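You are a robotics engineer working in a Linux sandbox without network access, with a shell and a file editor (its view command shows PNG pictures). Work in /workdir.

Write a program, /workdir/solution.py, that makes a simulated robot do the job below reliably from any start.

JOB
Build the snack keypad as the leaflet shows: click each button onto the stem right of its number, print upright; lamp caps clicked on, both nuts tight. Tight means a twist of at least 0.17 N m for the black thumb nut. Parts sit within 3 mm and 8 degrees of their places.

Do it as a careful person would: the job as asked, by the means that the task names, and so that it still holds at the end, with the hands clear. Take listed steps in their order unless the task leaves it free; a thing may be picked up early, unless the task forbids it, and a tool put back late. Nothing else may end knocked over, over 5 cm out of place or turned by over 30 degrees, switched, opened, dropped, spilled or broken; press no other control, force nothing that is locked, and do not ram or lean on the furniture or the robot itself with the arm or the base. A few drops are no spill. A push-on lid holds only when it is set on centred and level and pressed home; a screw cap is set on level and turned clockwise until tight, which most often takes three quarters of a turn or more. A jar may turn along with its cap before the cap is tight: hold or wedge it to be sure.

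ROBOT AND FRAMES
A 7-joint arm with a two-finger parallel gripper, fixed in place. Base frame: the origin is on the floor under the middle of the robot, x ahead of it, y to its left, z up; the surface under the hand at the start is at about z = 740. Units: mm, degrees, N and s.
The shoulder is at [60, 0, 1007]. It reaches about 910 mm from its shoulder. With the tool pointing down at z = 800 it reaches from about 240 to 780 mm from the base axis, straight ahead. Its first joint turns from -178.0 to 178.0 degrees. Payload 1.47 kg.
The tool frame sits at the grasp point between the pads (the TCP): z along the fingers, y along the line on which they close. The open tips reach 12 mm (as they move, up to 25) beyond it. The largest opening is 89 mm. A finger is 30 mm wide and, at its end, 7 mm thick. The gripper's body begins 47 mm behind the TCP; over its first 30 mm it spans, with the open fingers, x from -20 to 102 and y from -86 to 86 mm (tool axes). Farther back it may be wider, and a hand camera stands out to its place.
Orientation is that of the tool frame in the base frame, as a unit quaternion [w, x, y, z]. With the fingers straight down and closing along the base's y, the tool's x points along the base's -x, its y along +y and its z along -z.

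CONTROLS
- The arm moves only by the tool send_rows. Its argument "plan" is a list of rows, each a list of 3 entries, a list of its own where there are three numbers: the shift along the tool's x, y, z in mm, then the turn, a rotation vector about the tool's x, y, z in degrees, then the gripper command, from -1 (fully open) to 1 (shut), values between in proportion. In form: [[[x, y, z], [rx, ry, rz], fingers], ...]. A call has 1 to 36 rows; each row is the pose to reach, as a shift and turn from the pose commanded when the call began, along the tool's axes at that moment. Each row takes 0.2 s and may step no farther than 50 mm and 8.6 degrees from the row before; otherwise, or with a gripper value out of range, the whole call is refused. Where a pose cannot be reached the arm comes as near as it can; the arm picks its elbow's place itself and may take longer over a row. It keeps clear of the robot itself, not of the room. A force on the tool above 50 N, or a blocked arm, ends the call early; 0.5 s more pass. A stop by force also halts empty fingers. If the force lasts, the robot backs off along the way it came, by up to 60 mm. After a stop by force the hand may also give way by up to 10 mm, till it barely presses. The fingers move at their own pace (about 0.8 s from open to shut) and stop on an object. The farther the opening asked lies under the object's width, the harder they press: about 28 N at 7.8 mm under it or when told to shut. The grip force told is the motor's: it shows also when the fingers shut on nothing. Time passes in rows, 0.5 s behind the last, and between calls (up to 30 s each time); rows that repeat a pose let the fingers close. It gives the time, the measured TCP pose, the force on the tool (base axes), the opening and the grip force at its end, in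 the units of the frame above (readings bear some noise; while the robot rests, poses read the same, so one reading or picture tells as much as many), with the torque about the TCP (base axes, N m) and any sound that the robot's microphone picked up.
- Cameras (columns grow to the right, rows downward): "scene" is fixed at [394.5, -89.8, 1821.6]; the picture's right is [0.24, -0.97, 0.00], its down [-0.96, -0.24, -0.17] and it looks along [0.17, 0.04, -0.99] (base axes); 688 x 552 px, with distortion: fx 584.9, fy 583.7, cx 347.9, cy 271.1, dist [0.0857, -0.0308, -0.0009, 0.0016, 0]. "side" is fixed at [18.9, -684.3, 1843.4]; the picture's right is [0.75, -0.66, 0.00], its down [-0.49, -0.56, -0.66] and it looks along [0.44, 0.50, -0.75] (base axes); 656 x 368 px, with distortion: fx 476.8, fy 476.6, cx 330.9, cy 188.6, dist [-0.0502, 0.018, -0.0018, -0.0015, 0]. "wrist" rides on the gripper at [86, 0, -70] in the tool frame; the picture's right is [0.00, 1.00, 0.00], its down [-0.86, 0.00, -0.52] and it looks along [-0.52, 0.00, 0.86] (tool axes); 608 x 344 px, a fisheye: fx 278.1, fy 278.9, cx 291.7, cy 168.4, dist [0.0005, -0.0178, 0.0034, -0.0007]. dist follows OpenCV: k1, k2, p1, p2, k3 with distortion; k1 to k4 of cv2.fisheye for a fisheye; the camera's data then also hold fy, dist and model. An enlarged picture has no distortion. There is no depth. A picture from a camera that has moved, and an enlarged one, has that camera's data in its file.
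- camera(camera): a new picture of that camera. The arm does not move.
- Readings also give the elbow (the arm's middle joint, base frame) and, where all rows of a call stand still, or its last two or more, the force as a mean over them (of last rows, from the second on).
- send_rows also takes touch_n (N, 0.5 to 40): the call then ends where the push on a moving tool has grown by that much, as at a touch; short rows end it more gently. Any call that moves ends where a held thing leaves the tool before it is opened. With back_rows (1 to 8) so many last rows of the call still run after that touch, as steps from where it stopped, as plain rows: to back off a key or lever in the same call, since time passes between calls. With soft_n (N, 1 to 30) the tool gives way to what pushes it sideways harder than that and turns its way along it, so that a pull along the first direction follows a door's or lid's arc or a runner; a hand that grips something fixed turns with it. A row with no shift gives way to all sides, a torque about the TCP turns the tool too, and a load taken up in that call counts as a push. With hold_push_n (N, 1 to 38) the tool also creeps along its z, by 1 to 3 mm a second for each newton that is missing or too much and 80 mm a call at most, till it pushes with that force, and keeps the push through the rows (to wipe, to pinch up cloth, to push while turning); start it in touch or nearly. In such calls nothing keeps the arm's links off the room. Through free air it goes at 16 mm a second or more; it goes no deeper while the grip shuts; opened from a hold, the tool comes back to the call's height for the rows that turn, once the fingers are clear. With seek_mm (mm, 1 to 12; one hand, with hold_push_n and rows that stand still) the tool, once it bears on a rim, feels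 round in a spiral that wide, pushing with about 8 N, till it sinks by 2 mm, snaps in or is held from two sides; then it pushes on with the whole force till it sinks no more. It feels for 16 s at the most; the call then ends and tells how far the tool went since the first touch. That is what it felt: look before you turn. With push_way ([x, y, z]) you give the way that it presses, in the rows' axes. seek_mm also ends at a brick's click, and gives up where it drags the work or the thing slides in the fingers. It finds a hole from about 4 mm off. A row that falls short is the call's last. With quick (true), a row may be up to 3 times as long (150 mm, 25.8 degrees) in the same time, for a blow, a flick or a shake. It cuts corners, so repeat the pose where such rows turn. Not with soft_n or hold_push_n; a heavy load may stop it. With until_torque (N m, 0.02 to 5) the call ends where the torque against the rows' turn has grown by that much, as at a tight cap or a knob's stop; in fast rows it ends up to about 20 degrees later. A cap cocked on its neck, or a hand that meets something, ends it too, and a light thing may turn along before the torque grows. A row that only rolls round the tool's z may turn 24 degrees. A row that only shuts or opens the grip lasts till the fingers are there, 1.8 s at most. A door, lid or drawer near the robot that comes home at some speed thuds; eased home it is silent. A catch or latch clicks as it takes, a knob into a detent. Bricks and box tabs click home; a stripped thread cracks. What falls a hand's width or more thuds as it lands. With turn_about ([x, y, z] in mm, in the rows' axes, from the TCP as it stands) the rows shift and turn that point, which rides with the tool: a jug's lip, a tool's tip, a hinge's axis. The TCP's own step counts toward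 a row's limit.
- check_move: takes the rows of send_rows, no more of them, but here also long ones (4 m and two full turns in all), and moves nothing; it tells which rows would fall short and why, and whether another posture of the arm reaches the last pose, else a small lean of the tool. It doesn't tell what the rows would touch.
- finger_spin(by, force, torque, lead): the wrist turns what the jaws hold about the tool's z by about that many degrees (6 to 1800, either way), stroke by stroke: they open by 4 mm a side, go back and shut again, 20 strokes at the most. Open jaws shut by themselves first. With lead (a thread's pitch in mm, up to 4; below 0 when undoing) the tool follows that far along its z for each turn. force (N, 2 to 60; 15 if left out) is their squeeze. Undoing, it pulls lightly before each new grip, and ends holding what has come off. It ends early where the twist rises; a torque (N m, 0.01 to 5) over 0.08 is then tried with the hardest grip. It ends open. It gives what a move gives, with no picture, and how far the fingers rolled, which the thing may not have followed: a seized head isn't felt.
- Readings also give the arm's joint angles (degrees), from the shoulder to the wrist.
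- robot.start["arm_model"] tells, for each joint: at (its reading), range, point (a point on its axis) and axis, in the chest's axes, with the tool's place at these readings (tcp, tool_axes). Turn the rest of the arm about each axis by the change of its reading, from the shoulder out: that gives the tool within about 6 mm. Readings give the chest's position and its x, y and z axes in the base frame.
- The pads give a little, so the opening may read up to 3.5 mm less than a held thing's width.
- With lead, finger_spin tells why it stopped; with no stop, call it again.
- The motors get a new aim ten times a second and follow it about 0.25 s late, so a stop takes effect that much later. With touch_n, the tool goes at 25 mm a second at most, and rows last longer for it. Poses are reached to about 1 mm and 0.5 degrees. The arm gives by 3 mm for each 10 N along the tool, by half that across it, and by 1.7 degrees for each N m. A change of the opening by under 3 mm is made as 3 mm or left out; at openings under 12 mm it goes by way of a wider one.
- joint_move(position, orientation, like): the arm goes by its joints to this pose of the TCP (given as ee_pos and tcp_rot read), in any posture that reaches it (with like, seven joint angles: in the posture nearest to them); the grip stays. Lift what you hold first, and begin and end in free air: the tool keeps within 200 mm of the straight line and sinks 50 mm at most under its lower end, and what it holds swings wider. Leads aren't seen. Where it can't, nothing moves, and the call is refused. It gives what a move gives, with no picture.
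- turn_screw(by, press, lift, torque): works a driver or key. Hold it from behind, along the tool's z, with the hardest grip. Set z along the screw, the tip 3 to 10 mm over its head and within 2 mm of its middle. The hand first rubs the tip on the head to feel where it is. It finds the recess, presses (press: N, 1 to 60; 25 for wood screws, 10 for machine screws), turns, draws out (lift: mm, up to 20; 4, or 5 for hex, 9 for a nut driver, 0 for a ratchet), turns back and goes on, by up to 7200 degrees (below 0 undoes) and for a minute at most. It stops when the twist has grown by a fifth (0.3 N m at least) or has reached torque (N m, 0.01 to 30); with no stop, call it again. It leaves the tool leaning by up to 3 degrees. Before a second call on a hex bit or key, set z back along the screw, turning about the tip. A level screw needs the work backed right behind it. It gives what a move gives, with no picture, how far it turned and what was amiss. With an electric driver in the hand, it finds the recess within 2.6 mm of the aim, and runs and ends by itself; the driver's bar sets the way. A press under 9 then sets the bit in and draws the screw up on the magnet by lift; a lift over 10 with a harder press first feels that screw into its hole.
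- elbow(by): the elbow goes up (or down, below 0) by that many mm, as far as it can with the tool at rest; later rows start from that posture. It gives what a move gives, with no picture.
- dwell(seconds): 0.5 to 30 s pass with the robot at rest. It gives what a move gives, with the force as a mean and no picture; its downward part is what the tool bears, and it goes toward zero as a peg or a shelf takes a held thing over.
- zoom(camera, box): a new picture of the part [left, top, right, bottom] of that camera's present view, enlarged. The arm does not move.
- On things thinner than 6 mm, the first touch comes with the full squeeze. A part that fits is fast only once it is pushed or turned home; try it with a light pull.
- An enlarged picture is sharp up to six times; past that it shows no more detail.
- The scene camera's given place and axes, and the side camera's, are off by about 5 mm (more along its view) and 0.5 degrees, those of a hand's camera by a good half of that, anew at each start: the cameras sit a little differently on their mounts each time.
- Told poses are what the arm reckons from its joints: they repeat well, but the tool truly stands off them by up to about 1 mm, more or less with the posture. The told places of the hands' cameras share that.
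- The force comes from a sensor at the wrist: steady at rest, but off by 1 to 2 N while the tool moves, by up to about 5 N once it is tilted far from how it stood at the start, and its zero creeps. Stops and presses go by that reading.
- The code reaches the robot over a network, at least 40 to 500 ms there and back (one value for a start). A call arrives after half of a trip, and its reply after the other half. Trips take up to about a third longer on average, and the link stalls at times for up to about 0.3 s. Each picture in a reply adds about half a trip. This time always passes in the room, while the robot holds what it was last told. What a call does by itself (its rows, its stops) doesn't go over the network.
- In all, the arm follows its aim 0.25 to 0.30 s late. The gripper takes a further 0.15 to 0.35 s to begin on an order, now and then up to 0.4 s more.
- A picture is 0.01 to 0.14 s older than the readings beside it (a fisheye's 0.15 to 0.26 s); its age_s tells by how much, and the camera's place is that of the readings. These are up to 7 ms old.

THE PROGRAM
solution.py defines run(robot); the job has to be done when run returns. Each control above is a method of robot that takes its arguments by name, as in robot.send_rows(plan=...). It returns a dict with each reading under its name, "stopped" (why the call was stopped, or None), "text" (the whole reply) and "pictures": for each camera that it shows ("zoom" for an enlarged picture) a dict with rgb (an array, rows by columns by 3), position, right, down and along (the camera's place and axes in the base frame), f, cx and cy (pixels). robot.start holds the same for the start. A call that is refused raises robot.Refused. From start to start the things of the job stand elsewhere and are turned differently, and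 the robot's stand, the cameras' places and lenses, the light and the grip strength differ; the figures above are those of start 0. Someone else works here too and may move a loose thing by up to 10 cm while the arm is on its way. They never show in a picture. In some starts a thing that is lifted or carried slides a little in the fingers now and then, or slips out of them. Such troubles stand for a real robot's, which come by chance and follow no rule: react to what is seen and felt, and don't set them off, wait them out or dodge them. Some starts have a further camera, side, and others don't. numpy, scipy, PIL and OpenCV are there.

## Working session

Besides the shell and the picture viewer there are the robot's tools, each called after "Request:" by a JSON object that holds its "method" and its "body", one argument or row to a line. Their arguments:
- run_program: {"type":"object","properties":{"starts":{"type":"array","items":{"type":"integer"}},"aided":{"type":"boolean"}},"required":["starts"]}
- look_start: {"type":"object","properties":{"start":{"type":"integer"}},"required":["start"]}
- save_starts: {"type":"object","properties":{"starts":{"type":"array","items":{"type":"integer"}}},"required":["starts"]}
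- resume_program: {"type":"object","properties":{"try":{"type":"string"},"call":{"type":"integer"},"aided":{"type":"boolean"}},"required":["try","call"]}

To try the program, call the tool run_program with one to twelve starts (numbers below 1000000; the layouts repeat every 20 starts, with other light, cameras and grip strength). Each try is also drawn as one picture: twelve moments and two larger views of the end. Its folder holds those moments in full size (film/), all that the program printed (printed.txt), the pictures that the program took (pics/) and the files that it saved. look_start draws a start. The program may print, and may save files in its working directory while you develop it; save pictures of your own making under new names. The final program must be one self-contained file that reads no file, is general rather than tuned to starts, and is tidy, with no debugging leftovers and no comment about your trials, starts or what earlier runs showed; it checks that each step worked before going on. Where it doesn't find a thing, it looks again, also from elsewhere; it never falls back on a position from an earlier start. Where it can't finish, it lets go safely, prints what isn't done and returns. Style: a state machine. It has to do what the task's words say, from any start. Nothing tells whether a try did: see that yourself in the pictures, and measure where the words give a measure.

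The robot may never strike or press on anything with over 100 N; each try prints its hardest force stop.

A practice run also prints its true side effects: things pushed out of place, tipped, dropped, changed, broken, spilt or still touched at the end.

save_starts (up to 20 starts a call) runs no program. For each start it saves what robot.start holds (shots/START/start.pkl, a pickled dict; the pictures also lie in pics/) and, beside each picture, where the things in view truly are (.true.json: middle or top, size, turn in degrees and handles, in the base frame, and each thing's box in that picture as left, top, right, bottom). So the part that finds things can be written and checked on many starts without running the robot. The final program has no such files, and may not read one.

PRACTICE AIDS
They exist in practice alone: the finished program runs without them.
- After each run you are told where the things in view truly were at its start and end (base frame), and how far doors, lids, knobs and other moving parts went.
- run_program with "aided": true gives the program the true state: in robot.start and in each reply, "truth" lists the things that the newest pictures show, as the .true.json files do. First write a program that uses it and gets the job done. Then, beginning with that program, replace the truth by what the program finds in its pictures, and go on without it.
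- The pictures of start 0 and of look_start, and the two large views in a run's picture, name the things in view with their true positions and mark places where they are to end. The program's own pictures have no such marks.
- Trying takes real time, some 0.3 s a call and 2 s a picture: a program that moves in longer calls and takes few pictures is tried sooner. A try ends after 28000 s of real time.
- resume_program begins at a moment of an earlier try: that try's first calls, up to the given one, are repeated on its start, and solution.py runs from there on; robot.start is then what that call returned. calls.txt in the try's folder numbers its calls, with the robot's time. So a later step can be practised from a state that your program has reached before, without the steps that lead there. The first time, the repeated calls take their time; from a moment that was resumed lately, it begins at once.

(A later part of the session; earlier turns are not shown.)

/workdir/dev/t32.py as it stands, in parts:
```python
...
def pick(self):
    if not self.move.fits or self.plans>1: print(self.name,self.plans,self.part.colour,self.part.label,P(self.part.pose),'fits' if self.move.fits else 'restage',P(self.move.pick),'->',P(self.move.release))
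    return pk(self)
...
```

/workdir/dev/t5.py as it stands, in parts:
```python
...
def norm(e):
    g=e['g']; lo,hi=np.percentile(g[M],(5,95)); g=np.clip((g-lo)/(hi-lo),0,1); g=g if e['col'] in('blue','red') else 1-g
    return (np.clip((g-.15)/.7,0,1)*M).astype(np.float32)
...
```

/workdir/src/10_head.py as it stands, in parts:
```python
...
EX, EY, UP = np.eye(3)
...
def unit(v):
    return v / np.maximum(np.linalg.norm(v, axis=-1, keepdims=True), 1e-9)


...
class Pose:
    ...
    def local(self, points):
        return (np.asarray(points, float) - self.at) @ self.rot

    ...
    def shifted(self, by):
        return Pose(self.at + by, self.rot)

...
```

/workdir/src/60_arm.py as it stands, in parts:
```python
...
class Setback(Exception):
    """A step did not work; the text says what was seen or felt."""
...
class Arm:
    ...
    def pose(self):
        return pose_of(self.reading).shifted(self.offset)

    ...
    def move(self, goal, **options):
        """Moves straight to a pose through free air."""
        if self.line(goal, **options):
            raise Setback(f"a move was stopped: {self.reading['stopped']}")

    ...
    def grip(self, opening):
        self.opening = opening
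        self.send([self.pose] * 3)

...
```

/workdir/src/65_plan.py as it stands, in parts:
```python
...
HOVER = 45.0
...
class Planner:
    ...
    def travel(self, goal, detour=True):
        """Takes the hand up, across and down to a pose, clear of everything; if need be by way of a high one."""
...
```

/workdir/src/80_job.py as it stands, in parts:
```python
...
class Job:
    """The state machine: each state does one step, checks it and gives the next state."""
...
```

Request:
{"method": "run_program", "body": {
  "starts": [211,213,214,215,216,217,218,219]
}}

```text
start 211: the program ran to its end; ended at 1425 s after 699 calls; force stops 0; side effects: none; picture: runs/024_start211/film.png
truly, at the start (base frame, mm): face plate middle [705.0, 265.0, 772.0], turned -90.0 degrees; number button middle [679.0, -244.0, 757.0], turned -115.0 degrees; number button middle [675.0, -424.0, 757.0], turned 156.0 degrees; number button middle [570.0, -245.0, 757.0], turned -93.0 degrees; number button middle [559.0, -435.0, 757.0], turned 65.0 degrees; number button middle [569.0, -301.0, 757.0], turned -99.0 degrees; number button middle [627.0, -195.0, 757.0], turned -75.0 degrees; number button middle [626.0, -296.0, 757.0], turned -99.0 degrees; number button middle [628.0, -350.0, 757.0], turned -108.0 degrees; number button middle [436.0, -135.0, 749.0], turned 108.0 degrees; number button middle [680.0, -301.0, 757.0], turned -93.0 degrees; number button middle [628.0, -249.0, 757.0], turned -75.0 degrees; number button middle [683.0, -192.0, 757.0], turned -103.0 degrees; cancel button middle [436.0, 147.0, 749.0], turned 62.0 degrees; red lamp cap middle [586.0, 127.0, 755.0], turned -104.0 degrees; green lamp cap middle [544.0, 108.0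, 755.0], turned -152.0 degrees
truly, at the end (base frame, mm): face plate middle [660.0, -20.0, 789.0], turned -90.0 degrees; number button middle [680.0, 37.0, 784.0], turned -91.0 degrees; number button middle [680.0, -1.0, 784.0], turned -88.0 degrees; number button middle [680.0, -39.0, 784.0], turned -88.0 degrees; number button middle [680.0, -77.0, 784.0], turned -91.0 degrees; number button middle [644.0, 37.0, 784.0], turned -90.0 degrees; number button middle [644.0, -1.0, 784.0], turned -92.0 degrees; number button middle [644.0, -39.0, 784.0], turned -91.0 degrees; number button middle [644.0, -77.0, 784.0], turned -89.0 degrees; number button middle [608.0, 37.0, 784.0], turned -89.0 degrees; number button middle [608.0, -1.0, 784.0], turned -90.0 degrees; number button middle [608.0, -39.0, 784.0], turned -90.0 degrees; number button middle [608.0, -77.0, 784.0], turned -90.0 degrees; cancel button middle [715.0, -77.0, 784.0], turned -90.0 degrees; red lamp cap middle [715.0, 46.0, 784.0], turned 80.0 degrees; green lamp cap middle [715.0, 16.0, 784.0], turned 158.0 degrees
3: the fingers closed to 0.0 mm instead of 22 mm
The keypad is built.
END [] calls 699 cpu 61 t 1424.9

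start 213: the program ran to its end; ended at 1308 s after 659 calls; force stops 0; side effects: none; picture: runs/024_start213/film.png
truly, at the start (base frame, mm): face plate middle [705.0, 315.0, 772.0], turned -90.0 degrees; number button middle [683.0, -207.0, 757.0], turned 167.0 degrees; number button middle [757.0, -280.0, 757.0], turned -66.0 degrees; number button middle [422.0, -82.0, 749.0], turned -144.0 degrees; number button middle [572.0, -304.0, 757.0], turned -105.0 degrees; number button middle [569.0, -251.0, 757.0], turned -99.0 degrees; number button middle [627.0, -145.0, 757.0], turned -75.0 degrees; number button middle [626.0, -246.0, 757.0], turned -99.0 degrees; number button middle [628.0, -300.0, 757.0], turned -108.0 degrees; number button middle [478.0, -168.0, 749.0], turned -150.0 degrees; number button middle [680.0, -251.0, 757.0], turned -93.0 degrees; number button middle [628.0, -199.0, 757.0], turned -75.0 degrees; number button middle [683.0, -142.0, 757.0], turned -103.0 degrees; cancel button middle [547.0, 294.0, 757.0], turned 131.0 degrees; red lamp cap middle [580.0, 186.0, 755.0], turned -163.0 degrees; green lamp cap middle [386.0, 143.0, 747.0], turned 2.0 degrees
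truly, at the end (base frame, mm): face plate middle [659.0, 31.0, 789.0], turned -90.0 degrees; number button middle [680.0, 87.0, 784.0], turned -91.0 degrees; number button middle [680.0, 49.0, 784.0], turned -89.0 degrees; number button middle [680.0, 11.0, 784.0], turned -90.0 degrees; number button middle [680.0, -27.0, 784.0], turned -90.0 degrees; number button middle [644.0, 87.0, 784.0], turned -91.0 degrees; number button middle [644.0, 49.0, 784.0], turned -90.0 degrees; number button middle [644.0, 11.0, 784.0], turned -90.0 degrees; number button middle [644.0, -27.0, 784.0], turned -89.0 degrees; number button middle [608.0, 87.0, 784.0], turned -90.0 degrees; number button middle [608.0, 49.0, 784.0], turned -90.0 degrees; number button middle [608.0, 11.0, 784.0], turned -90.0 degrees; number button middle [608.0, -27.0, 784.0], turned -90.0 degrees; cancel button middle [715.0, -27.0, 784.0], turned -90.0 degrees; red lamp cap middle [715.0, 96.0, 784.0], turned -111.0 degrees; green lamp cap middle [715.0, 66.0, 784.0], turned -46.0 degrees
The keypad is built.
END [] calls 659 cpu 57 t 1307.6

start 214: the program ran to its end; ended at 1574 s after 649 calls; force stops 0; side effects: none; picture: runs/024_start214/film.png
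truly, at the start (base frame, mm): face plate middle [655.0, 315.0, 772.0], turned -90.0 degrees; number button middle [629.0, -194.0, 757.0], turned -115.0 degrees; number button middle [666.0, -309.0, 757.0], turned 22.0 degrees; number button middle [520.0, -195.0, 757.0], turned -93.0 degrees; number button middle [522.0, -304.0, 757.0], turned -105.0 degrees; number button middle [519.0, -251.0, 757.0], turned -99.0 degrees; number button middle [609.0, -134.0, 757.0], turned -11.0 degrees; number button middle [576.0, -246.0, 757.0], turned -99.0 degrees; number button middle [580.0, -289.0, 757.0], turned 147.0 degrees; number button middle [521.0, -142.0, 757.0], turned -80.0 degrees; number button middle [630.0, -251.0, 757.0], turned -93.0 degrees; number button middle [578.0, -199.0, 757.0], turned -75.0 degrees; number button middle [738.0, -93.0, 757.0], turned 91.0 degrees; cancel button middle [504.0, 233.0, 757.0], turned -38.0 degrees; red lamp cap middle [496.0, 310.0, 755.0], turned -69.0 degrees; green lamp cap middle [444.0, 216.0, 747.0], turned 123.0 degrees
truly, at the end (base frame, mm): face plate middle [610.0, 29.0, 789.0], turned -90.0 degrees; number button middle [630.0, 87.0, 784.0], turned -91.0 degrees; number button middle [630.0, 49.0, 784.0], turned -89.0 degrees; number button middle [630.0, 11.0, 784.0], turned -89.0 degrees; number button middle [630.0, -27.0, 784.0], turned -90.0 degrees; number button middle [594.0, 87.0, 784.0], turned -91.0 degrees; number button middle [594.0, 49.0, 784.0], turned -90.0 degrees; number button middle [594.0, 11.0, 784.0], turned -90.0 degrees; number button middle [594.0, -27.0, 784.0], turned -90.0 degrees; number button middle [558.0, 87.0, 784.0], turned -91.0 degrees; number button middle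 [558.0, 49.0, 784.0], turned -90.0 degrees; number button middle [558.0, 11.0, 784.0], turned -90.0 degrees; number button middle [558.0, -27.0, 784.0], turned -89.0 degrees; cancel button middle [665.0, -27.0, 784.0], turned -89.0 degrees; red lamp cap middle [665.0, 96.0, 784.0], turned 115.0 degrees; green lamp cap middle [665.0, 66.0, 784.0], turned -45.0 degrees
The keypad is built.
END [] calls 649 cpu 56 t 1573.9

start 215: the program ran to its end; ended at 1322 s after 628 calls; force stops 0; side effects: none; picture: runs/024_start215/film.png
truly, at the start (base frame, mm): face plate middle [655.0, 315.0, 772.0], turned -90.0 degrees; number button middle [629.0, -194.0, 757.0], turned -115.0 degrees; number button middle [671.0, -294.0, 757.0], turned 60.0 degrees; number button middle [520.0, -195.0, 757.0], turned -93.0 degrees; number button middle [495.0, -296.0, 757.0], turned 164.0 degrees; number button middle [519.0, -251.0, 757.0], turned -99.0 degrees; number button middle [591.0, -116.0, 757.0], turned -73.0 degrees; number button middle [576.0, -246.0, 757.0], turned -99.0 degrees; number button middle [578.0, -300.0, 757.0], turned -108.0 degrees; number button middle [498.0, -100.0, 757.0], turned 26.0 degrees; number button middle [630.0, -251.0, 757.0], turned -93.0 degrees; number button middle [578.0, -199.0, 757.0], turned -75.0 degrees; number button middle [730.0, -106.0, 757.0], turned -179.0 degrees; cancel button middle [481.0, 277.0, 757.0], turned -59.0 degrees; red lamp cap middle [444.0, 103.0, 747.0], turned 52.0 degrees; green lamp cap middle [420.0, 175.0, 747.0], turned 137.0 degrees
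truly, at the end (base frame, mm): face plate middle [610.0, 29.0, 789.0], turned -90.0 degrees; number button middle [630.0, 87.0, 784.0], turned -91.0 degrees; number button middle [630.0, 49.0, 784.0], turned -89.0 degrees; number button middle [630.0, 11.0, 784.0], turned -89.0 degrees; number button middle [630.0, -27.0, 784.0], turned -90.0 degrees; number button middle [594.0, 87.0, 784.0], turned -91.0 degrees; number button middle [594.0, 49.0, 784.0], turned -91.0 degrees; number button middle [594.0, 11.0, 784.0], turned -91.0 degrees; number button middle [594.0, -27.0, 784.0], turned -89.0 degrees; number button middle [558.0, 87.0, 784.0], turned -90.0 degrees; number button middle [558.0, 49.0, 784.0], turned -90.0 degrees; number button middle [558.0, 11.0, 784.0], turned -90.0 degrees; number button middle [558.0, -27.0, 784.0], turned -90.0 degrees; cancel button middle [665.0, -27.0, 784.0], turned -89.0 degrees; red lamp cap middle [665.0, 96.0, 784.0], turned -80.0 degrees; green lamp cap middle [665.0, 66.0, 784.0], turned -108.0 degrees
The keypad is built.
END [] calls 628 cpu 52 t 1321.7

start 216: the program ran to its end; ended at 1438 s after 738 calls; force stops 0; side effects: none; picture: runs/024_start216/film.png
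truly, at the start (base frame, mm): face plate middle [705.0, 265.0, 772.0], turned -90.0 degrees; number button middle [679.0, -244.0, 757.0], turned -115.0 degrees; number button middle [736.0, -402.0, 757.0], turned -177.0 degrees; number button middle [570.0, -245.0, 757.0], turned -93.0 degrees; number button middle [589.0, -372.0, 757.0], turned -3.0 degrees; number button middle [528.0, -282.0, 757.0], turned -2.0 degrees; number button middle [627.0, -195.0, 757.0], turned -75.0 degrees; number button middle [649.0, -295.0, 757.0], turned 162.0 degrees; number button middle [653.0, -341.0, 757.0], turned 107.0 degrees; number button middle [527.0, -171.0, 757.0], turned -132.0 degrees; number button middle [758.0, -285.0, 757.0], turned 96.0 degrees; number button middle [628.0, -249.0, 757.0], turned -75.0 degrees; number button middle [683.0, -192.0, 757.0], turned -103.0 degrees; cancel button middle [552.0, 156.0, 757.0], turned 144.0 degrees; red lamp cap middle [509.0, 129.0, 747.0], turned 177.0 degrees; green lamp cap middle [599.0, 239.0, 755.0], turned 122.0 degrees
truly, at the end (base frame, mm): face plate middle [660.0, -20.0, 789.0], turned -90.0 degrees; number button middle [680.0, 37.0, 784.0], turned -91.0 degrees; number button middle [680.0, -1.0, 784.0], turned -90.0 degrees; number button middle [680.0, -39.0, 784.0], turned -90.0 degrees; number button middle [680.0, -77.0, 784.0], turned -90.0 degrees; number button middle [644.0, 37.0, 784.0], turned -90.0 degrees; number button middle [644.0, -1.0, 784.0], turned -91.0 degrees; number button middle [644.0, -39.0, 784.0], turned -91.0 degrees; number button middle [644.0, -77.0, 784.0], turned -90.0 degrees; number button middle [608.0, 37.0, 784.0], turned -90.0 degrees; number button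 middle [608.0, -1.0, 784.0], turned -90.0 degrees; number button middle [608.0, -39.0, 784.0], turned -89.0 degrees; number button middle [608.0, -77.0, 784.0], turned -89.0 degrees; cancel button middle [715.0, -77.0, 784.0], turned -91.0 degrees; red lamp cap middle [715.0, 46.0, 784.0], turned -107.0 degrees; green lamp cap middle [715.0, 16.0, 784.0], turned 126.0 degrees
7: a part is no longer where it was
The keypad is built.
END [] calls 738 cpu 67 t 1438.5

start 217: the program ran to its end; ended at 1433 s after 710 calls; force stops 0; side effects: none; picture: runs/024_start217/film.png
truly, at the start (base frame, mm): face plate middle [705.0, 165.0, 772.0], turned -90.0 degrees; number button middle [679.0, -344.0, 757.0], turned -115.0 degrees; number button middle [683.0, -454.0, 757.0], turned -90.0 degrees; number button middle [556.0, -331.0, 757.0], turned 20.0 degrees; number button middle [400.0, -430.0, 749.0], turned 26.0 degrees; number button middle [446.0, -362.0, 749.0], turned -22.0 degrees; number button middle [627.0, -295.0, 757.0], turned -75.0 degrees; number button middle [626.0, -396.0, 757.0], turned -99.0 degrees; number button middle [628.0, -450.0, 757.0], turned -108.0 degrees; number button middle [443.0, -230.0, 749.0], turned -22.0 degrees; number button middle [680.0, -401.0, 757.0], turned -93.0 degrees; number button middle [628.0, -349.0, 757.0], turned -75.0 degrees; number button middle [683.0, -292.0, 757.0], turned -103.0 degrees; cancel button middle [571.0, 144.0, 757.0], turned -17.0 degrees; red lamp cap middle [597.0, 42.0, 755.0], turned -59.0 degrees; green lamp cap middle [405.0, 33.0, 747.0], turned 108.0 degrees
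truly, at the end (base frame, mm): face plate middle [659.0, -120.0, 789.0], turned -90.0 degrees; number button middle [680.0, -63.0, 784.0], turned -91.0 degrees; number button middle [680.0, -101.0, 784.0], turned -89.0 degrees; number button middle [680.0, -139.0, 784.0], turned -90.0 degrees; number button middle [680.0, -177.0, 784.0], turned -89.0 degrees; number button middle [644.0, -63.0, 784.0], turned -89.0 degrees; number button middle [644.0, -101.0, 784.0], turned -91.0 degrees; number button middle [644.0, -139.0, 784.0], turned -90.0 degrees; number button middle [644.0, -177.0, 784.0], turned -88.0 degrees; number button middle [608.0, -63.0, 784.0], turned -90.0 degrees; number button middle [608.0, -101.0, 784.0], turned -90.0 degrees; number button middle [608.0, -139.0, 784.0], turned -90.0 degrees; number button middle [608.0, -177.0, 784.0], turned -90.0 degrees; cancel button middle [715.0, -178.0, 784.0], turned -89.0 degrees; red lamp cap middle [715.0, -55.0, 784.0], turned -107.0 degrees; green lamp cap middle [715.0, -85.0, 784.0], turned -134.0 degrees
The keypad is built.
END [] calls 710 cpu 64 t 1433.2

start 218: the program ran to its end; ended at 1359 s after 681 calls; force stops 0; side effects: none; picture: runs/024_start218/film.png
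truly, at the start (base frame, mm): face plate middle [655.0, 315.0, 772.0], turned -90.0 degrees; number button middle [629.0, -194.0, 757.0], turned -115.0 degrees; number button middle [706.0, -350.0, 757.0], turned 58.0 degrees; number button middle [520.0, -195.0, 757.0], turned -93.0 degrees; number button middle [538.0, -349.0, 757.0], turned 34.0 degrees; number button middle [519.0, -251.0, 757.0], turned -99.0 degrees; number button middle [608.0, -125.0, 757.0], turned 80.0 degrees; number button middle [576.0, -246.0, 757.0], turned -99.0 degrees; number button middle [611.0, -332.0, 757.0], turned -69.0 degrees; number button middle [521.0, -142.0, 757.0], turned -80.0 degrees; number button middle [704.0, -281.0, 757.0], turned 171.0 degrees; number button middle [578.0, -199.0, 757.0], turned -75.0 degrees; number button middle [660.0, -128.0, 757.0], turned 146.0 degrees; cancel button middle [476.0, 213.0, 757.0], turned 123.0 degrees; red lamp cap middle [345.0, 191.0, 747.0], turned -27.0 degrees; green lamp cap middle [436.0, 296.0, 747.0], turned -103.0 degrees
truly, at the end (base frame, mm): face plate middle [608.0, 30.0, 789.0], turned -90.0 degrees; number button middle [629.0, 87.0, 784.0], turned -91.0 degrees; number button middle [629.0, 49.0, 784.0], turned -90.0 degrees; number button middle [629.0, 11.0, 784.0], turned -89.0 degrees; number button middle [629.0, -27.0, 784.0], turned -91.0 degrees; number button middle [593.0, 87.0, 784.0], turned -91.0 degrees; number button middle [593.0, 49.0, 784.0], turned -91.0 degrees; number button middle [593.0, 11.0, 784.0], turned -90.0 degrees; number button middle [593.0, -27.0, 784.0], turned -89.0 degrees; number button middle [557.0, 87.0, 784.0], turned -90.0 degrees; number button middle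 [557.0, 49.0, 784.0], turned -90.0 degrees; number button middle [557.0, 11.0, 784.0], turned -90.0 degrees; number button middle [557.0, -27.0, 784.0], turned -90.0 degrees; cancel button middle [664.0, -27.0, 784.0], turned -90.0 degrees; red lamp cap middle [664.0, 96.0, 784.0], turned -79.0 degrees; green lamp cap middle [664.0, 66.0, 784.0], turned -25.0 degrees
12: a move was stopped: the held thing left the tool; the commanded pose is now the measured one
The keypad is built.
END [] calls 681 cpu 60 t 1358.8

start 219: the program ran to its end; ended at 1510 s after 685 calls; force stops 0; side effects: none; picture: runs/024_start219/film.png
truly, at the start (base frame, mm): face plate middle [705.0, 315.0, 772.0], turned -90.0 degrees; number button middle [679.0, -194.0, 757.0], turned -115.0 degrees; number button middle [731.0, -351.0, 757.0], turned -122.0 degrees; number button middle [570.0, -195.0, 757.0], turned -93.0 degrees; number button middle [529.0, -338.0, 757.0], turned -32.0 degrees; number button middle [569.0, -251.0, 757.0], turned -99.0 degrees; number button middle [627.0, -132.0, 757.0], turned 97.0 degrees; number button middle [660.0, -255.0, 757.0], turned -143.0 degrees; number button middle [628.0, -300.0, 757.0], turned -108.0 degrees; number button middle [404.0, -65.0, 749.0], turned 126.0 degrees; number button middle [740.0, -245.0, 757.0], turned -51.0 degrees; number button middle [628.0, -199.0, 757.0], turned -75.0 degrees; number button middle [683.0, -142.0, 757.0], turned -103.0 degrees; cancel button middle [553.0, 151.0, 757.0], turned 112.0 degrees; red lamp cap middle [418.0, 272.0, 747.0], turned -50.0 degrees; green lamp cap middle [560.0, 90.0, 755.0], turned 168.0 degrees
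truly, at the end (base frame, mm): face plate middle [661.0, 30.0, 789.0], turned -90.0 degrees; number button middle [680.0, 87.0, 784.0], turned -91.0 degrees; number button middle [680.0, 49.0, 784.0], turned -90.0 degrees; number button middle [680.0, 11.0, 784.0], turned -88.0 degrees; number button middle [680.0, -27.0, 784.0], turned -90.0 degrees; number button middle [644.0, 87.0, 784.0], turned -90.0 degrees; number button middle [644.0, 49.0, 784.0], turned -90.0 degrees; number button middle [644.0, 11.0, 784.0], turned -90.0 degrees; number button middle [644.0, -27.0, 784.0], turned -89.0 degrees; number button middle [608.0, 87.0, 784.0], turned -90.0 degrees; number button middle [608.0, 49.0, 784.0], turned -91.0 degrees; number button middle [608.0, 11.0, 784.0], turned -91.0 degrees; number button middle [608.0, -27.0, 784.0], turned -90.0 degrees; cancel button middle [715.0, -27.0, 784.0], turned -92.0 degrees; red lamp cap middle [715.0, 96.0, 784.0], turned -110.0 degrees; green lamp cap middle [715.0, 66.0, 784.0], turned 158.0 degrees
The keypad is built.
END [] calls 685 cpu 59 t 1509.9
```

```bash
cd /workdir; rm -rf keep/src_024; cp -r src keep/src_024; grep -vE "\[\]$" tmp/mc0.txt; awk '{print $5}' tmp/mc0.txt | sort -n | uniq -c; wc -l tmp/mc0.txt; grep -n -B14 -A34 '^!! 12' runs/024_start218/dbg.txt | cut -c1-200; grep -h finger_spin runs/024*/dbg.txt | cut -c1-260 | head -24
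```

```text
56 picks 0 maxplans 0 top 874 4s ['red cap: there is no way to take it @[509. 129. 748.] lean90 ax-135 red x10', 'Not done: red cap, green cap, C, 1, 2, 3, 4, 5, 6, 7, 8, 9, 10, 11, 12, plate, left nut, right nut @[509. 129. x1']
      1 0
     38 2
     41 3
      1 4
81 tmp/mc0.txt
371-     513 send_rows {'hold_push_n': 2, 'soft_n': 1} [556.6, 11.6, 807.5] F [0.6, -0.2, 4.7] T [0.09, 0.01, 0.03] w 21.8   
372-     514 send_rows {} [556.6, 11.6, 807.5] F [0.6, -0.3, 0.0] T [0.06, 0.1, 0.01] w 26.2   
373-     515 send_rows {} [555.9, 11.4, 849.4] F [0.5, -0.1, 0.0] T [0.04, 0.08, 0.01] w 26.2   
374-verify [['11']] call 515 t=779
375-   fit verify button [-0.09  0.09  0.6 ] [0.27 0.34 0.  ] score 0.79 agree 1.05
376-   REPORT [-0.13  0.02  0.6 ] 11 yaw 0.5
377-step_done [['11']] call 516 t=779
378-plan [['12']] call 516 t=779
379-   move yellow fits [ 658.8 -128.1  781.4] lean180.0 yaw-89 ax-168 -> [557.  -26.9 808.1] lean180.0 yaw36 ax-26 cpu 0.2
380-pick [['12']] call 516 t=779
381-   seen [ 0.26  0.71 -0.  ] m 0.89
382-   held [-0.4 -0.  24. ] lean179.7 yaw36 ax0 w 21.8 q [-11.  36.  -2.  90.   1.  54.  77.]
383-align [['12']] call 525 t=793
384-     526 joint_move {} [632.2, -96.0, 845.9] F [-0.1, 0.3, -0.3] T [-0.05, 0.04, -0.01] w 0.0 the held thing left the tool; the commanded pose is now the measured one  
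385:!! 12: a move was stopped: the held thing left the tool; the commanded pose is now the measured one
386-recover [['12']] call 526 t=794
387-search [['12']] call 528 t=798
388-   parts [('black', 717, -91), ('black', 545, 461), ('yellow', 645, -110)] plate [654.2 317.8 765.1] lean0.0 yaw0 ax-151 clutter [[614.0, -531.0, 810.0, 57.0, 105.0, 5.0, 2.0], [702.0, 569.0, 810.
389-examine [['12']] call 534 t=802
390-   locate yellow button 12 [ 642.9 -107.5  757.6] lean0.0 yaw-98 ax48 [1.07 0.88]
391-plan [['12']] call 541 t=812
392-   move yellow restage [ 647.9 -116.2  777.4] lean180.0 yaw-60 ax0 -> [ 655.8 -152.8  777.4] lean180.0 yaw-14 ax0 cpu 0.5
393-pick [['12']] call 541 t=812
394-   seen [-0.19  0.78 -0.  ] m 0.90
395-   held [-9.9  0.  20.1] lean179.7 yaw38 ax-3 w 21.8 q [-10.  34.  -2.  94.   1.  51.  48.]
396-set_down [['12']] call 550 t=827
397-     556 send_rows {'touch_n': 1.5} [656.7, -153.0, 777.2] F [0.6, 0.2, 0.3] T [0.01, 0.09, 0.01] w 21.8 stopped in row 5: the force on the tool changed by as much as was asked; the commanded pos 
398-examine [['12']] call 558 t=839
399-   locate yellow button 12 [ 646.8 -150.8  757.6] lean0.0 yaw-52 ax52 [1.05 0.85]
400-plan [['12']] call 565 t=848
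401-   move yellow fits [ 646.8 -150.8  781.4] lean180.0 yaw-16 ax-128 -> [557.  -26.9 808.1] lean180.0 yaw36 ax-26 cpu 0.2
402-pick [['12']] call 565 t=848
403-   seen [-0.22  0.8  -0.  ] m 0.89
404-   held [ 0.3  0.  23.8] lean179.8 yaw36 ax172 w 21.8 q [-13.  35.  -2.  92.   1.  53.   1.]
405-align [['12']] call 573 t=862
406-   hold OK [-0.18 -0.24 -0.  ] tip 0.5 m 0.82 dyaw 0.0
407-   post [-0.41 -0.15  0.  ] m 0.71
408-   release [556.7 -26.9 808.1] lean179.8 yaw36 ax-136 offset [-0.32  0.68 -0.05]
409-click [['12']] call 577 t=866
410-     578 send_rows {'touch_n': 4} [557.3, -27.4, 823.8] F [0.3, -0.4, -0.1] T [0.07, 0.06, 0.02] w 21.8   
411-     579 send_rows {'touch_n': 4} [557.7, -27.5, 820.7] F [0.4, -0.1, -0.2] T [0.03, 0.06, 0.01] w 21.8   
412-     580 send_rows {'touch_n': 4} [556.0, -27.9, 817.8] F [0.4, -0.3, -0.2] T [0.05, 0.08, 0.01] w 21.8   
413-     581 send_rows {'touch_n': 2} [556.8, -27.7, 808.8] F [0.4, -0.1, 0.9] T [0.02, 0.11, 0.02] w 21.8 stopped in row 7: the force on the tool changed by as much as was asked; the commanded pos  
414-     582 send_rows {'hold_push_n': 14, 'soft_n': 1.75} [556.8, -27.9, 807.8] F [-0.1, 0.2, 12.4] T [0.07, 0.12, -0.01] w 21.8  snap 
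415-     583 send_rows {'hold_push_n': 2, 'soft_n': 1} [556.8, -27.9, 807.8] F [1.7, 0.3, 3.0] T [0.07, 0.13, 0.0] w 21.8   
416-     584 send_rows {} [555.9, -27.7, 806.1] F [0.4, 0.0, -0.1] T [0.01, 0.07, 0.02] w 26.2   
417-     585 send_rows {} [555.8, -27.7, 850.8] F [0.3, 0.0, 0.0] T [0.03, 0.05, 0.01] w 26.2   
418-verify [['12']] call 585 t=880
419-   fit verify button [ 0.15 -0.05  0.64] [-0.34  0.28  0.  ] score 0.77 agree 1.04
     638 finger_spin {'by': 800, 'force': 20, 'torque': 0.21, 'lead': 1.0} [651.4, 81.5, 817.0] F [-0.2, -1.3, 0.3] T [0.2, -0.01, 0.01] w 35.9   800.0
     639 finger_spin {'by': 800, 'force': 20, 'torque': 0.21, 'lead': 1.0} [652.1, 81.7, 813.6] F [-0.1, -1.3, 0.1] T [0.21, -0.01, 0.01] w 35.9   800.0
     640 finger_spin {'by': 800, 'force': 20, 'torque': 0.21, 'lead': 1.0} [651.8, 81.7, 812.3] F [-0.1, -1.4, 0.1] T [0.21, -0.02, 0.01] w 36.9 the twist at the wrist rose to the torque asked for  562.0
     641 finger_spin {'by': 10, 'force': 20, 'torque': 0.27, 'lead': 1.0} [651.7, 81.7, 812.3] F [-0.1, -1.5, 0.4] T [0.22, -0.01, 0.01] w 35.5 the twist at the wrist rose to the torque asked for  0.0
     693 finger_spin {'by': 800, 'force': 20, 'torque': 0.21, 'lead': 1.0} [652.2, -120.1, 817.1] F [-0.2, -1.4, 0.2] T [0.2, -0.03, 0.01] w 35.9   800.0
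     694 finger_spin {'by': 800, 'force': 20, 'torque': 0.21, 'lead': 1.0} [652.8, -120.3, 814.8] F [0.1, -1.6, 0.4] T [0.24, 0.03, 0.01] w 35.9   800.0
     695 finger_spin {'by': 800, 'force': 20, 'torque': 0.21, 'lead': 1.0} [652.6, -120.6, 813.1] F [-0.1, -1.4, 0.4] T [0.2, 0.0, 0.01] w 36.9 the twist at the wrist rose to the torque asked for  568.0
     696 finger_spin {'by': 10, 'force': 20, 'torque': 0.27, 'lead': 1.0} [652.6, -120.8, 813.1] F [-0.1, -1.6, 0.1] T [0.24, -0.01, 0.01] w 35.5   10.0
     623 finger_spin {'by': 800, 'force': 20, 'torque': 0.21, 'lead': 1.0} [652.5, 131.1, 816.0] F [0.1, 0.1, -0.3] T [-0.01, 0.02, 0.0] w 35.9   800.0
     624 finger_spin {'by': 800, 'force': 20, 'torque': 0.21, 'lead': 1.0} [652.0, 131.1, 813.6] F [0.3, 0.3, -0.4] T [-0.05, 0.04, 0.0] w 35.9   800.0
     625 finger_spin {'by': 800, 'force': 20, 'torque': 0.21, 'lead': 1.0} [652.5, 131.1, 811.2] F [0.0, 0.4, -0.4] T [-0.05, 0.0, 0.0] w 35.5 the twist at the wrist rose to the torque asked for  563.0
     626 finger_spin {'by': 10, 'force': 20, 'torque': 0.27, 'lead': 1.0} [652.5, 131.1, 811.2] F [0.0, 0.1, -0.5] T [0.0, 0.01, 0.0] w 35.5 the twist at the wrist rose to the torque asked for  0.0
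     653 finger_spin {'by': 800, 'force': 20, 'torque': 0.21, 'lead': 1.0} [651.8, -70.7, 816.9] F [0.0, 0.1, -0.4] T [0.0, -0.01, 0.0] w 35.5   800.0
     654 finger_spin {'by': 800, 'force': 20, 'torque': 0.21, 'lead': 1.0} [652.6, -70.7, 814.4] F [-0.1, 0.7, -0.3] T [-0.1, -0.03, -0.01] w 35.5   800.0
     655 finger_spin {'by': 800, 'force': 20, 'torque': 0.21, 'lead': 1.0} [651.9, -71.0, 812.2] F [0.0, 0.6, -0.4] T [-0.08, 0.01, -0.01] w 35.5 the twist at the wrist rose to the torque asked for  563.0
     656 finger_spin {'by': 10, 'force': 20, 'torque': 0.27, 'lead': 1.0} [651.9, -70.9, 812.2] F [-0.1, 0.6, -0.5] T [-0.08, -0.02, 0.0] w 35.5 the twist at the wrist rose to the torque asked for  0.0
     614 finger_spin {'by': 800, 'force': 20, 'torque': 0.21, 'lead': 1.0} [602.2, 130.8, 817.0] F [0.8, -0.6, 0.9] T [0.13, 0.1, 0.04] w 35.7   800.0
     615 finger_spin {'by': 800, 'force': 20, 'torque': 0.21, 'lead': 1.0} [602.3, 130.8, 814.8] F [0.9, -0.7, 0.7] T [0.14, 0.11, 0.04] w 35.7   800.0
     616 finger_spin {'by': 800, 'force': 20, 'torque': 0.21, 'lead': 1.0} [602.3, 131.1, 813.9] F [1.1, -0.4, 0.5] T [0.09, 0.14, 0.04] w 36.0 the twist at the wrist rose to the torque asked for  521.0
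     617 finger_spin {'by': 10, 'force': 20, 'torque': 0.27, 'lead': 1.0} [602.7, 131.3, 813.9] F [0.8, -0.6, 0.7] T [0.13, 0.1, 0.04] w 36.0   10.0
     643 finger_spin {'by': 800, 'force': 20, 'torque': 0.21, 'lead': 1.0} [602.4, -71.1, 816.8] F [0.7, -0.5, 0.4] T [0.11, 0.09, 0.04] w 36.9   800.0
     644 finger_spin {'by': 800, 'force': 20, 'torque': 0.21, 'lead': 1.0} [602.4, -70.9, 814.9] F [0.7, -0.4, 0.5] T [0.1, 0.08, 0.04] w 35.7   800.0
     645 finger_spin {'by': 800, 'force': 20, 'torque': 0.21, 'lead': 1.0} [602.8, -71.1, 813.3] F [0.5, 0.0, 0.3] T [0.04, 0.06, 0.04] w 35.7 the twist at the wrist rose to the torque asked for  573.0
     646 finger_spin {'by': 10, 'force': 20, 'torque': 0.27, 'lead': 1.0} [602.6, -71.3, 813.3] F [0.5, 0.0, 0.4] T [0.05, 0.05, 0.04] w 36.0   10.0
```

View /workdir/runs/024_start218/film.png

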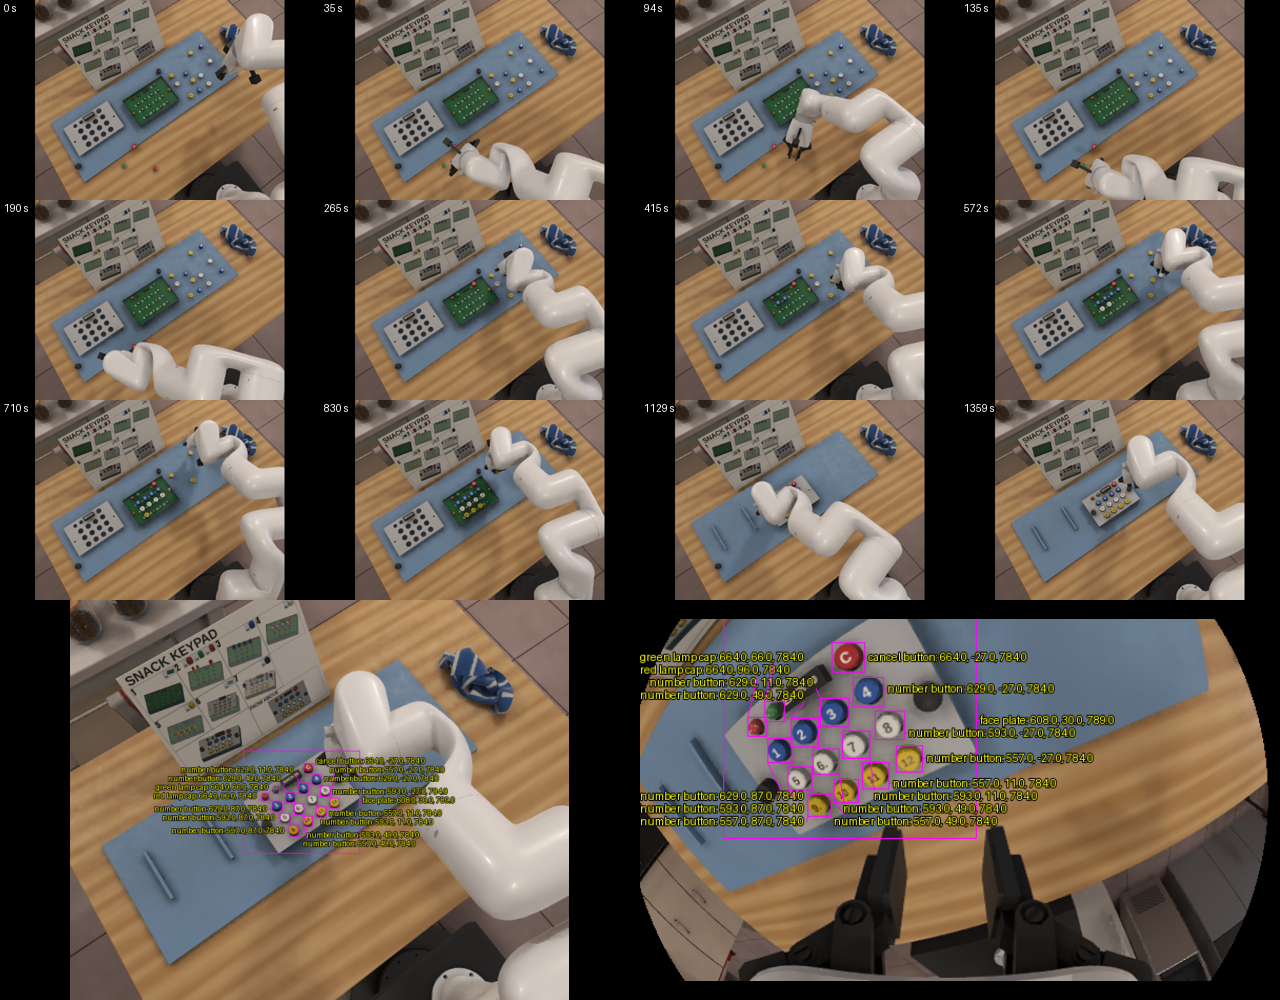

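```bash
cd /workdir && cat > dev/e25.py <<'EOF'

# ---- experiment: let parts fall on the way to their seats
_align = Job.align
DROPPED = set()
def _drop(self):
    global RNG
    if 'RNG' not in globals(): RNG = np.random.default_rng(int(abs(self.arm.lens['f']) * 1e4) % 100000)
    if self.name not in DROPPED:
        DROPPED.add(self.name)
        if RNG.random() < 0.25:
            goal = self.move.release.shifted(UP * HOVER)
            back = (self.move.pick.at - goal.at) * [1, 1, 0]
            self.planner.travel(goal.shifted(unit(back) * RNG.uniform(0, 1) * min(np.linalg.norm(back), 130) + UP * 5))
            self.arm.grip(self.arm.width + 6); self.arm.grip(0)
            raise Setback(f'DROP at {np.round(self.bench.board.local(self.arm.pose.at))}')
    return _align(self)
Job.align = _drop
EOF
cat dev/build.sh; cat dev/debug.py dev/e25.py > tmp/tail.py; bash dev/build.sh tmp/tail.py
```

```text
#!/bin/bash
# build.sh [extra files]: src/*.py + extras -> solution.py
cd /workdir; cat src/*.py "$@" > solution.py; python3 -m py_compile solution.py && wc -l solution.py
1896 solution.py
```

Request:
{"method": "run_program", "body": {
  "starts": [220,221,227,230,234,235]
}}

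```text
start 220: the program ran to its end; ended at 1498 s after 774 calls; force stops 0; side effects: none; picture: runs/025_start220/film.png
truly, at the start (base frame, mm): face plate middle [705.0, 265.0, 772.0], turned -90.0 degrees; number button middle [679.0, -244.0, 757.0], turned -115.0 degrees; number button middle [697.0, -396.0, 757.0], turned 30.0 degrees; number button middle [570.0, -245.0, 757.0], turned -93.0 degrees; number button middle [558.0, -354.0, 757.0], turned 104.0 degrees; number button middle [569.0, -301.0, 757.0], turned -99.0 degrees; number button middle [627.0, -195.0, 757.0], turned -75.0 degrees; number button middle [626.0, -296.0, 757.0], turned -99.0 degrees; number button middle [628.0, -350.0, 757.0], turned -108.0 degrees; number button middle [565.0, -166.0, 757.0], turned 176.0 degrees; number button middle [779.0, -280.0, 757.0], turned 161.0 degrees; number button middle [628.0, -249.0, 757.0], turned -75.0 degrees; number button middle [687.0, -171.0, 757.0], turned 170.0 degrees; cancel button middle [584.0, 122.0, 757.0], turned -117.0 degrees; red lamp cap middle [445.0, 62.0, 747.0], turned 100.0 degrees; green lamp cap middle [600.0, 169.0, 755.0], turned -106.0 degrees
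truly, at the end (base frame, mm): face plate middle [661.0, -20.0, 789.0], turned -90.0 degrees; number button middle [680.0, 37.0, 784.0], turned -91.0 degrees; number button middle [680.0, -1.0, 784.0], turned -90.0 degrees; number button middle [680.0, -39.0, 784.0], turned -88.0 degrees; number button middle [680.0, -77.0, 784.0], turned -89.0 degrees; number button middle [644.0, 37.0, 784.0], turned -89.0 degrees; number button middle [644.0, -1.0, 784.0], turned -91.0 degrees; number button middle [644.0, -39.0, 784.0], turned -91.0 degrees; number button middle [644.0, -77.0, 784.0], turned -89.0 degrees; number button middle [608.0, 37.0, 784.0], turned -90.0 degrees; number button middle [608.0, -1.0, 784.0], turned -89.0 degrees; number button middle [608.0, -39.0, 784.0], turned -90.0 degrees; number button middle [608.0, -77.0, 784.0], turned -91.0 degrees; cancel button middle [715.0, -77.0, 784.0], turned -89.0 degrees; red lamp cap middle [715.0, 46.0, 784.0], turned -109.0 degrees; green lamp cap middle [715.0, 16.0, 784.0], turned 148.0 degrees
3: DROP at [ 13. -31.  86.]
The keypad is built.
END [] calls 774 cpu 70 t 1497.9

start 221: the program ran to its end; ended at 1635 s after 793 calls; force stops 0; side effects: none; picture: runs/025_start221/film.png
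truly, at the start (base frame, mm): face plate middle [755.0, 315.0, 772.0], turned -90.0 degrees; number button middle [729.0, -194.0, 757.0], turned -115.0 degrees; number button middle [763.0, -294.0, 757.0], turned 83.0 degrees; number button middle [620.0, -195.0, 757.0], turned -93.0 degrees; number button middle [622.0, -304.0, 757.0], turned -105.0 degrees; number button middle [551.0, -241.0, 751.0], turned 85.0 degrees; number button middle [681.0, -113.0, 757.0], turned 156.0 degrees; number button middle [676.0, -246.0, 757.0], turned -99.0 degrees; number button middle [678.0, -300.0, 757.0], turned -108.0 degrees; number button middle [593.0, -71.0, 757.0], turned 69.0 degrees; number button middle [730.0, -251.0, 757.0], turned -93.0 degrees; number button middle [678.0, -199.0, 757.0], turned -75.0 degrees; number button middle [761.0, -113.0, 757.0], turned 175.0 degrees; cancel button middle [587.0, 293.0, 757.0], turned -125.0 degrees; red lamp cap middle [587.0, 205.0, 755.0], turned 32.0 degrees; green lamp cap middle [611.0, 105.0, 755.0], turned -145.0 degrees
truly, at the end (base frame, mm): face plate middle [710.0, 30.0, 789.0], turned -90.0 degrees; number button middle [730.0, 87.0, 784.0], turned -92.0 degrees; number button middle [730.0, 49.0, 784.0], turned -89.0 degrees; number button middle [730.0, 11.0, 784.0], turned -89.0 degrees; number button middle [730.0, -27.0, 784.0], turned -91.0 degrees; number button middle [694.0, 87.0, 784.0], turned -91.0 degrees; number button middle [694.0, 49.0, 784.0], turned -90.0 degrees; number button middle [694.0, 11.0, 784.0], turned -90.0 degrees; number button middle [694.0, -27.0, 784.0], turned -89.0 degrees; number button middle [658.0, 87.0, 784.0], turned -91.0 degrees; number button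 middle [658.0, 49.0, 784.0], turned -90.0 degrees; number button middle [658.0, 11.0, 784.0], turned -91.0 degrees; number button middle [658.0, -27.0, 784.0], turned -90.0 degrees; cancel button middle [765.0, -27.0, 784.0], turned -91.0 degrees; red lamp cap middle [765.0, 96.0, 784.0], turned 74.0 degrees; green lamp cap middle [765.0, 66.0, 784.0], turned 27.0 degrees
3: DROP at [ 12. -33.  86.]
The keypad is built.
END [] calls 793 cpu 73 t 1634.9

start 227: the program ran to its end; ended at 1751 s after 846 calls; force stops 0; side effects: none; picture: runs/025_start227/film.png
truly, at the start (base frame, mm): face plate middle [655.0, 215.0, 772.0], turned -90.0 degrees; number button middle [648.0, -302.0, 757.0], turned 131.0 degrees; number button middle [632.0, -473.0, 757.0], turned 48.0 degrees; number button middle [454.0, -292.0, 751.0], turned 72.0 degrees; number button middle [358.0, -363.0, 749.0], turned -119.0 degrees; number button middle [519.0, -351.0, 757.0], turned -99.0 degrees; number button middle [577.0, -245.0, 757.0], turned -75.0 degrees; number button middle [576.0, -346.0, 757.0], turned -99.0 degrees; number button middle [611.0, -423.0, 757.0], turned -64.0 degrees; number button middle [449.0, -206.0, 751.0], turned -91.0 degrees; number button middle [630.0, -351.0, 757.0], turned -93.0 degrees; number button middle [578.0, -299.0, 757.0], turned -75.0 degrees; number button middle [684.0, -216.0, 757.0], turned -18.0 degrees; cancel button middle [490.0, 106.0, 757.0], turned -68.0 degrees; red lamp cap middle [488.0, 49.0, 755.0], turned 9.0 degrees; green lamp cap middle [441.0, 209.0, 747.0], turned 166.0 degrees
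truly, at the end (base frame, mm): face plate middle [609.0, -70.0, 789.0], turned -90.0 degrees; number button middle [630.0, -13.0, 784.0], turned -89.0 degrees; number button middle [630.0, -51.0, 784.0], turned -89.0 degrees; number button middle [629.0, -89.0, 784.0], turned -89.0 degrees; number button middle [629.0, -127.0, 784.0], turned -90.0 degrees; number button middle [594.0, -13.0, 784.0], turned -90.0 degrees; number button middle [594.0, -51.0, 784.0], turned -89.0 degrees; number button middle [593.0, -89.0, 784.0], turned -92.0 degrees; number button middle [593.0, -127.0, 784.0], turned -90.0 degrees; number button middle [558.0, -13.0, 784.0], turned -90.0 degrees; number button middle [558.0, -51.0, 784.0], turned -90.0 degrees; number button middle [557.0, -89.0, 784.0], turned -90.0 degrees; number button middle [557.0, -127.0, 784.0], turned -89.0 degrees; cancel button middle [664.0, -127.0, 784.0], turned -91.0 degrees; red lamp cap middle [665.0, -4.0, 784.0], turned -77.0 degrees; green lamp cap middle [665.0, -34.0, 784.0], turned -141.0 degrees
2: a move was stopped: the held thing left the tool; the commanded pose is now the measured one
3: DROP at [  7. -27.  86.]
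The keypad is built.
END [] calls 846 cpu 77 t 1751.2

start 230: the program ran to its end; ended at 1449 s after 731 calls; force stops 0; side effects: none; picture: runs/025_start230/film.png
truly, at the start (base frame, mm): face plate middle [655.0, 215.0, 772.0], turned -90.0 degrees; number button middle [630.0, -305.0, 757.0], turned -28.0 degrees; number button middle [610.0, -464.0, 757.0], turned -130.0 degrees; number button middle [392.0, -278.0, 749.0], turned 9.0 degrees; number button middle [423.0, -362.0, 749.0], turned -27.0 degrees; number button middle [519.0, -351.0, 757.0], turned -99.0 degrees; number button middle [577.0, -245.0, 757.0], turned -75.0 degrees; number button middle [576.0, -346.0, 757.0], turned -99.0 degrees; number button middle [578.0, -400.0, 757.0], turned -108.0 degrees; number button middle [421.0, -158.0, 749.0], turned 70.0 degrees; number button middle [630.0, -351.0, 757.0], turned -93.0 degrees; number button middle [578.0, -299.0, 757.0], turned -75.0 degrees; number button middle [633.0, -242.0, 757.0], turned -103.0 degrees; cancel button middle [525.0, 100.0, 757.0], turned -99.0 degrees; red lamp cap middle [494.0, 208.0, 755.0], turned -106.0 degrees; green lamp cap middle [482.0, 71.0, 755.0], turned -15.0 degrees
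truly, at the end (base frame, mm): face plate middle [611.0, -70.0, 789.0], turned -90.0 degrees; number button middle [630.0, -13.0, 784.0], turned -91.0 degrees; number button middle [630.0, -51.0, 784.0], turned -90.0 degrees; number button middle [630.0, -89.0, 784.0], turned -89.0 degrees; number button middle [630.0, -127.0, 784.0], turned -90.0 degrees; number button middle [594.0, -13.0, 784.0], turned -90.0 degrees; number button middle [594.0, -51.0, 784.0], turned -91.0 degrees; number button middle [594.0, -89.0, 784.0], turned -91.0 degrees; number button middle [594.0, -127.0, 784.0], turned -90.0 degrees; number button middle [558.0, -13.0, 784.0], turned -90.0 degrees; number button middle [558.0, -51.0, 784.0], turned -89.0 degrees; number button middle [558.0, -89.0, 784.0], turned -91.0 degrees; number button middle [558.0, -127.0, 784.0], turned -90.0 degrees; cancel button middle [665.0, -127.0, 784.0], turned -88.0 degrees; red lamp cap middle [665.0, -4.0, 784.0], turned 79.0 degrees; green lamp cap middle [665.0, -34.0, 784.0], turned -126.0 degrees
3: DROP at [  8. -28.  86.]
The keypad is built.
END [] calls 731 cpu 66 t 1449.0

start 234: the program ran to its end; ended at 1362 s after 662 calls; force stops 0; side effects: none; picture: runs/025_start234/film.png
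truly, at the start (base frame, mm): face plate middle [655.0, 315.0, 772.0], turned -90.0 degrees; number button middle [629.0, -194.0, 757.0], turned -115.0 degrees; number button middle [666.0, -309.0, 757.0], turned 22.0 degrees; number button middle [520.0, -195.0, 757.0], turned -93.0 degrees; number button middle [522.0, -304.0, 757.0], turned -105.0 degrees; number button middle [519.0, -251.0, 757.0], turned -99.0 degrees; number button middle [609.0, -134.0, 757.0], turned -11.0 degrees; number button middle [576.0, -246.0, 757.0], turned -99.0 degrees; number button middle [580.0, -289.0, 757.0], turned 147.0 degrees; number button middle [521.0, -142.0, 757.0], turned -80.0 degrees; number button middle [630.0, -251.0, 757.0], turned -93.0 degrees; number button middle [578.0, -199.0, 757.0], turned -75.0 degrees; number button middle [738.0, -93.0, 757.0], turned 91.0 degrees; cancel button middle [504.0, 233.0, 757.0], turned -38.0 degrees; red lamp cap middle [496.0, 310.0, 755.0], turned -69.0 degrees; green lamp cap middle [444.0, 216.0, 747.0], turned 123.0 degrees
truly, at the end (base frame, mm): face plate middle [610.0, 30.0, 789.0], turned -90.0 degrees; number button middle [630.0, 87.0, 784.0], turned -91.0 degrees; number button middle [630.0, 49.0, 784.0], turned -90.0 degrees; number button middle [630.0, 11.0, 784.0], turned -89.0 degrees; number button middle [630.0, -27.0, 784.0], turned -91.0 degrees; number button middle [594.0, 87.0, 784.0], turned -90.0 degrees; number button middle [594.0, 49.0, 784.0], turned -90.0 degrees; number button middle [594.0, 11.0, 784.0], turned -91.0 degrees; number button middle [594.0, -27.0, 784.0], turned -89.0 degrees; number button middle [558.0, 87.0, 784.0], turned -90.0 degrees; number button middle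 [558.0, 49.0, 784.0], turned -89.0 degrees; number button middle [558.0, 11.0, 784.0], turned -90.0 degrees; number button middle [558.0, -27.0, 784.0], turned -90.0 degrees; cancel button middle [665.0, -27.0, 784.0], turned -89.0 degrees; red lamp cap middle [665.0, 96.0, 784.0], turned -80.0 degrees; green lamp cap middle [665.0, 66.0, 784.0], turned -45.0 degrees
3: DROP at [ 13. -31.  86.]
The keypad is built.
END [] calls 662 cpu 58 t 1362.2

start 235: the program ran to its end; ended at 1596 s after 685 calls; force stops 0; side effects: none; picture: runs/025_start235/film.png
truly, at the start (base frame, mm): face plate middle [655.0, 315.0, 772.0], turned -90.0 degrees; number button middle [629.0, -194.0, 757.0], turned -115.0 degrees; number button middle [671.0, -294.0, 757.0], turned 60.0 degrees; number button middle [520.0, -195.0, 757.0], turned -93.0 degrees; number button middle [495.0, -296.0, 757.0], turned 164.0 degrees; number button middle [519.0, -251.0, 757.0], turned -99.0 degrees; number button middle [591.0, -116.0, 757.0], turned -73.0 degrees; number button middle [576.0, -246.0, 757.0], turned -99.0 degrees; number button middle [578.0, -300.0, 757.0], turned -108.0 degrees; number button middle [498.0, -100.0, 757.0], turned 26.0 degrees; number button middle [630.0, -251.0, 757.0], turned -93.0 degrees; number button middle [578.0, -199.0, 757.0], turned -75.0 degrees; number button middle [730.0, -106.0, 757.0], turned -179.0 degrees; cancel button middle [481.0, 277.0, 757.0], turned -59.0 degrees; red lamp cap middle [444.0, 103.0, 747.0], turned 52.0 degrees; green lamp cap middle [420.0, 175.0, 747.0], turned 137.0 degrees
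truly, at the end (base frame, mm): face plate middle [610.0, 29.0, 789.0], turned -90.0 degrees; number button middle [630.0, 87.0, 784.0], turned -91.0 degrees; number button middle [630.0, 49.0, 784.0], turned -89.0 degrees; number button middle [630.0, 11.0, 784.0], turned -89.0 degrees; number button middle [630.0, -27.0, 784.0], turned -89.0 degrees; number button middle [594.0, 87.0, 784.0], turned -91.0 degrees; number button middle [594.0, 49.0, 784.0], turned -89.0 degrees; number button middle [594.0, 11.0, 784.0], turned -91.0 degrees; number button middle [594.0, -27.0, 784.0], turned -89.0 degrees; number button middle [558.0, 87.0, 784.0], turned -90.0 degrees; number button middle [558.0, 49.0, 784.0], turned -90.0 degrees; number button middle [558.0, 11.0, 784.0], turned -90.0 degrees; number button middle [558.0, -27.0, 784.0], turned -89.0 degrees; cancel button middle [665.0, -27.0, 784.0], turned -90.0 degrees; red lamp cap middle [665.0, 96.0, 784.0], turned -80.0 degrees; green lamp cap middle [665.0, 66.0, 784.0], turned -101.0 degrees
3: DROP at [ 13. -31.  86.]
The keypad is built.
END [] calls 685 cpu 58 t 1595.6
```

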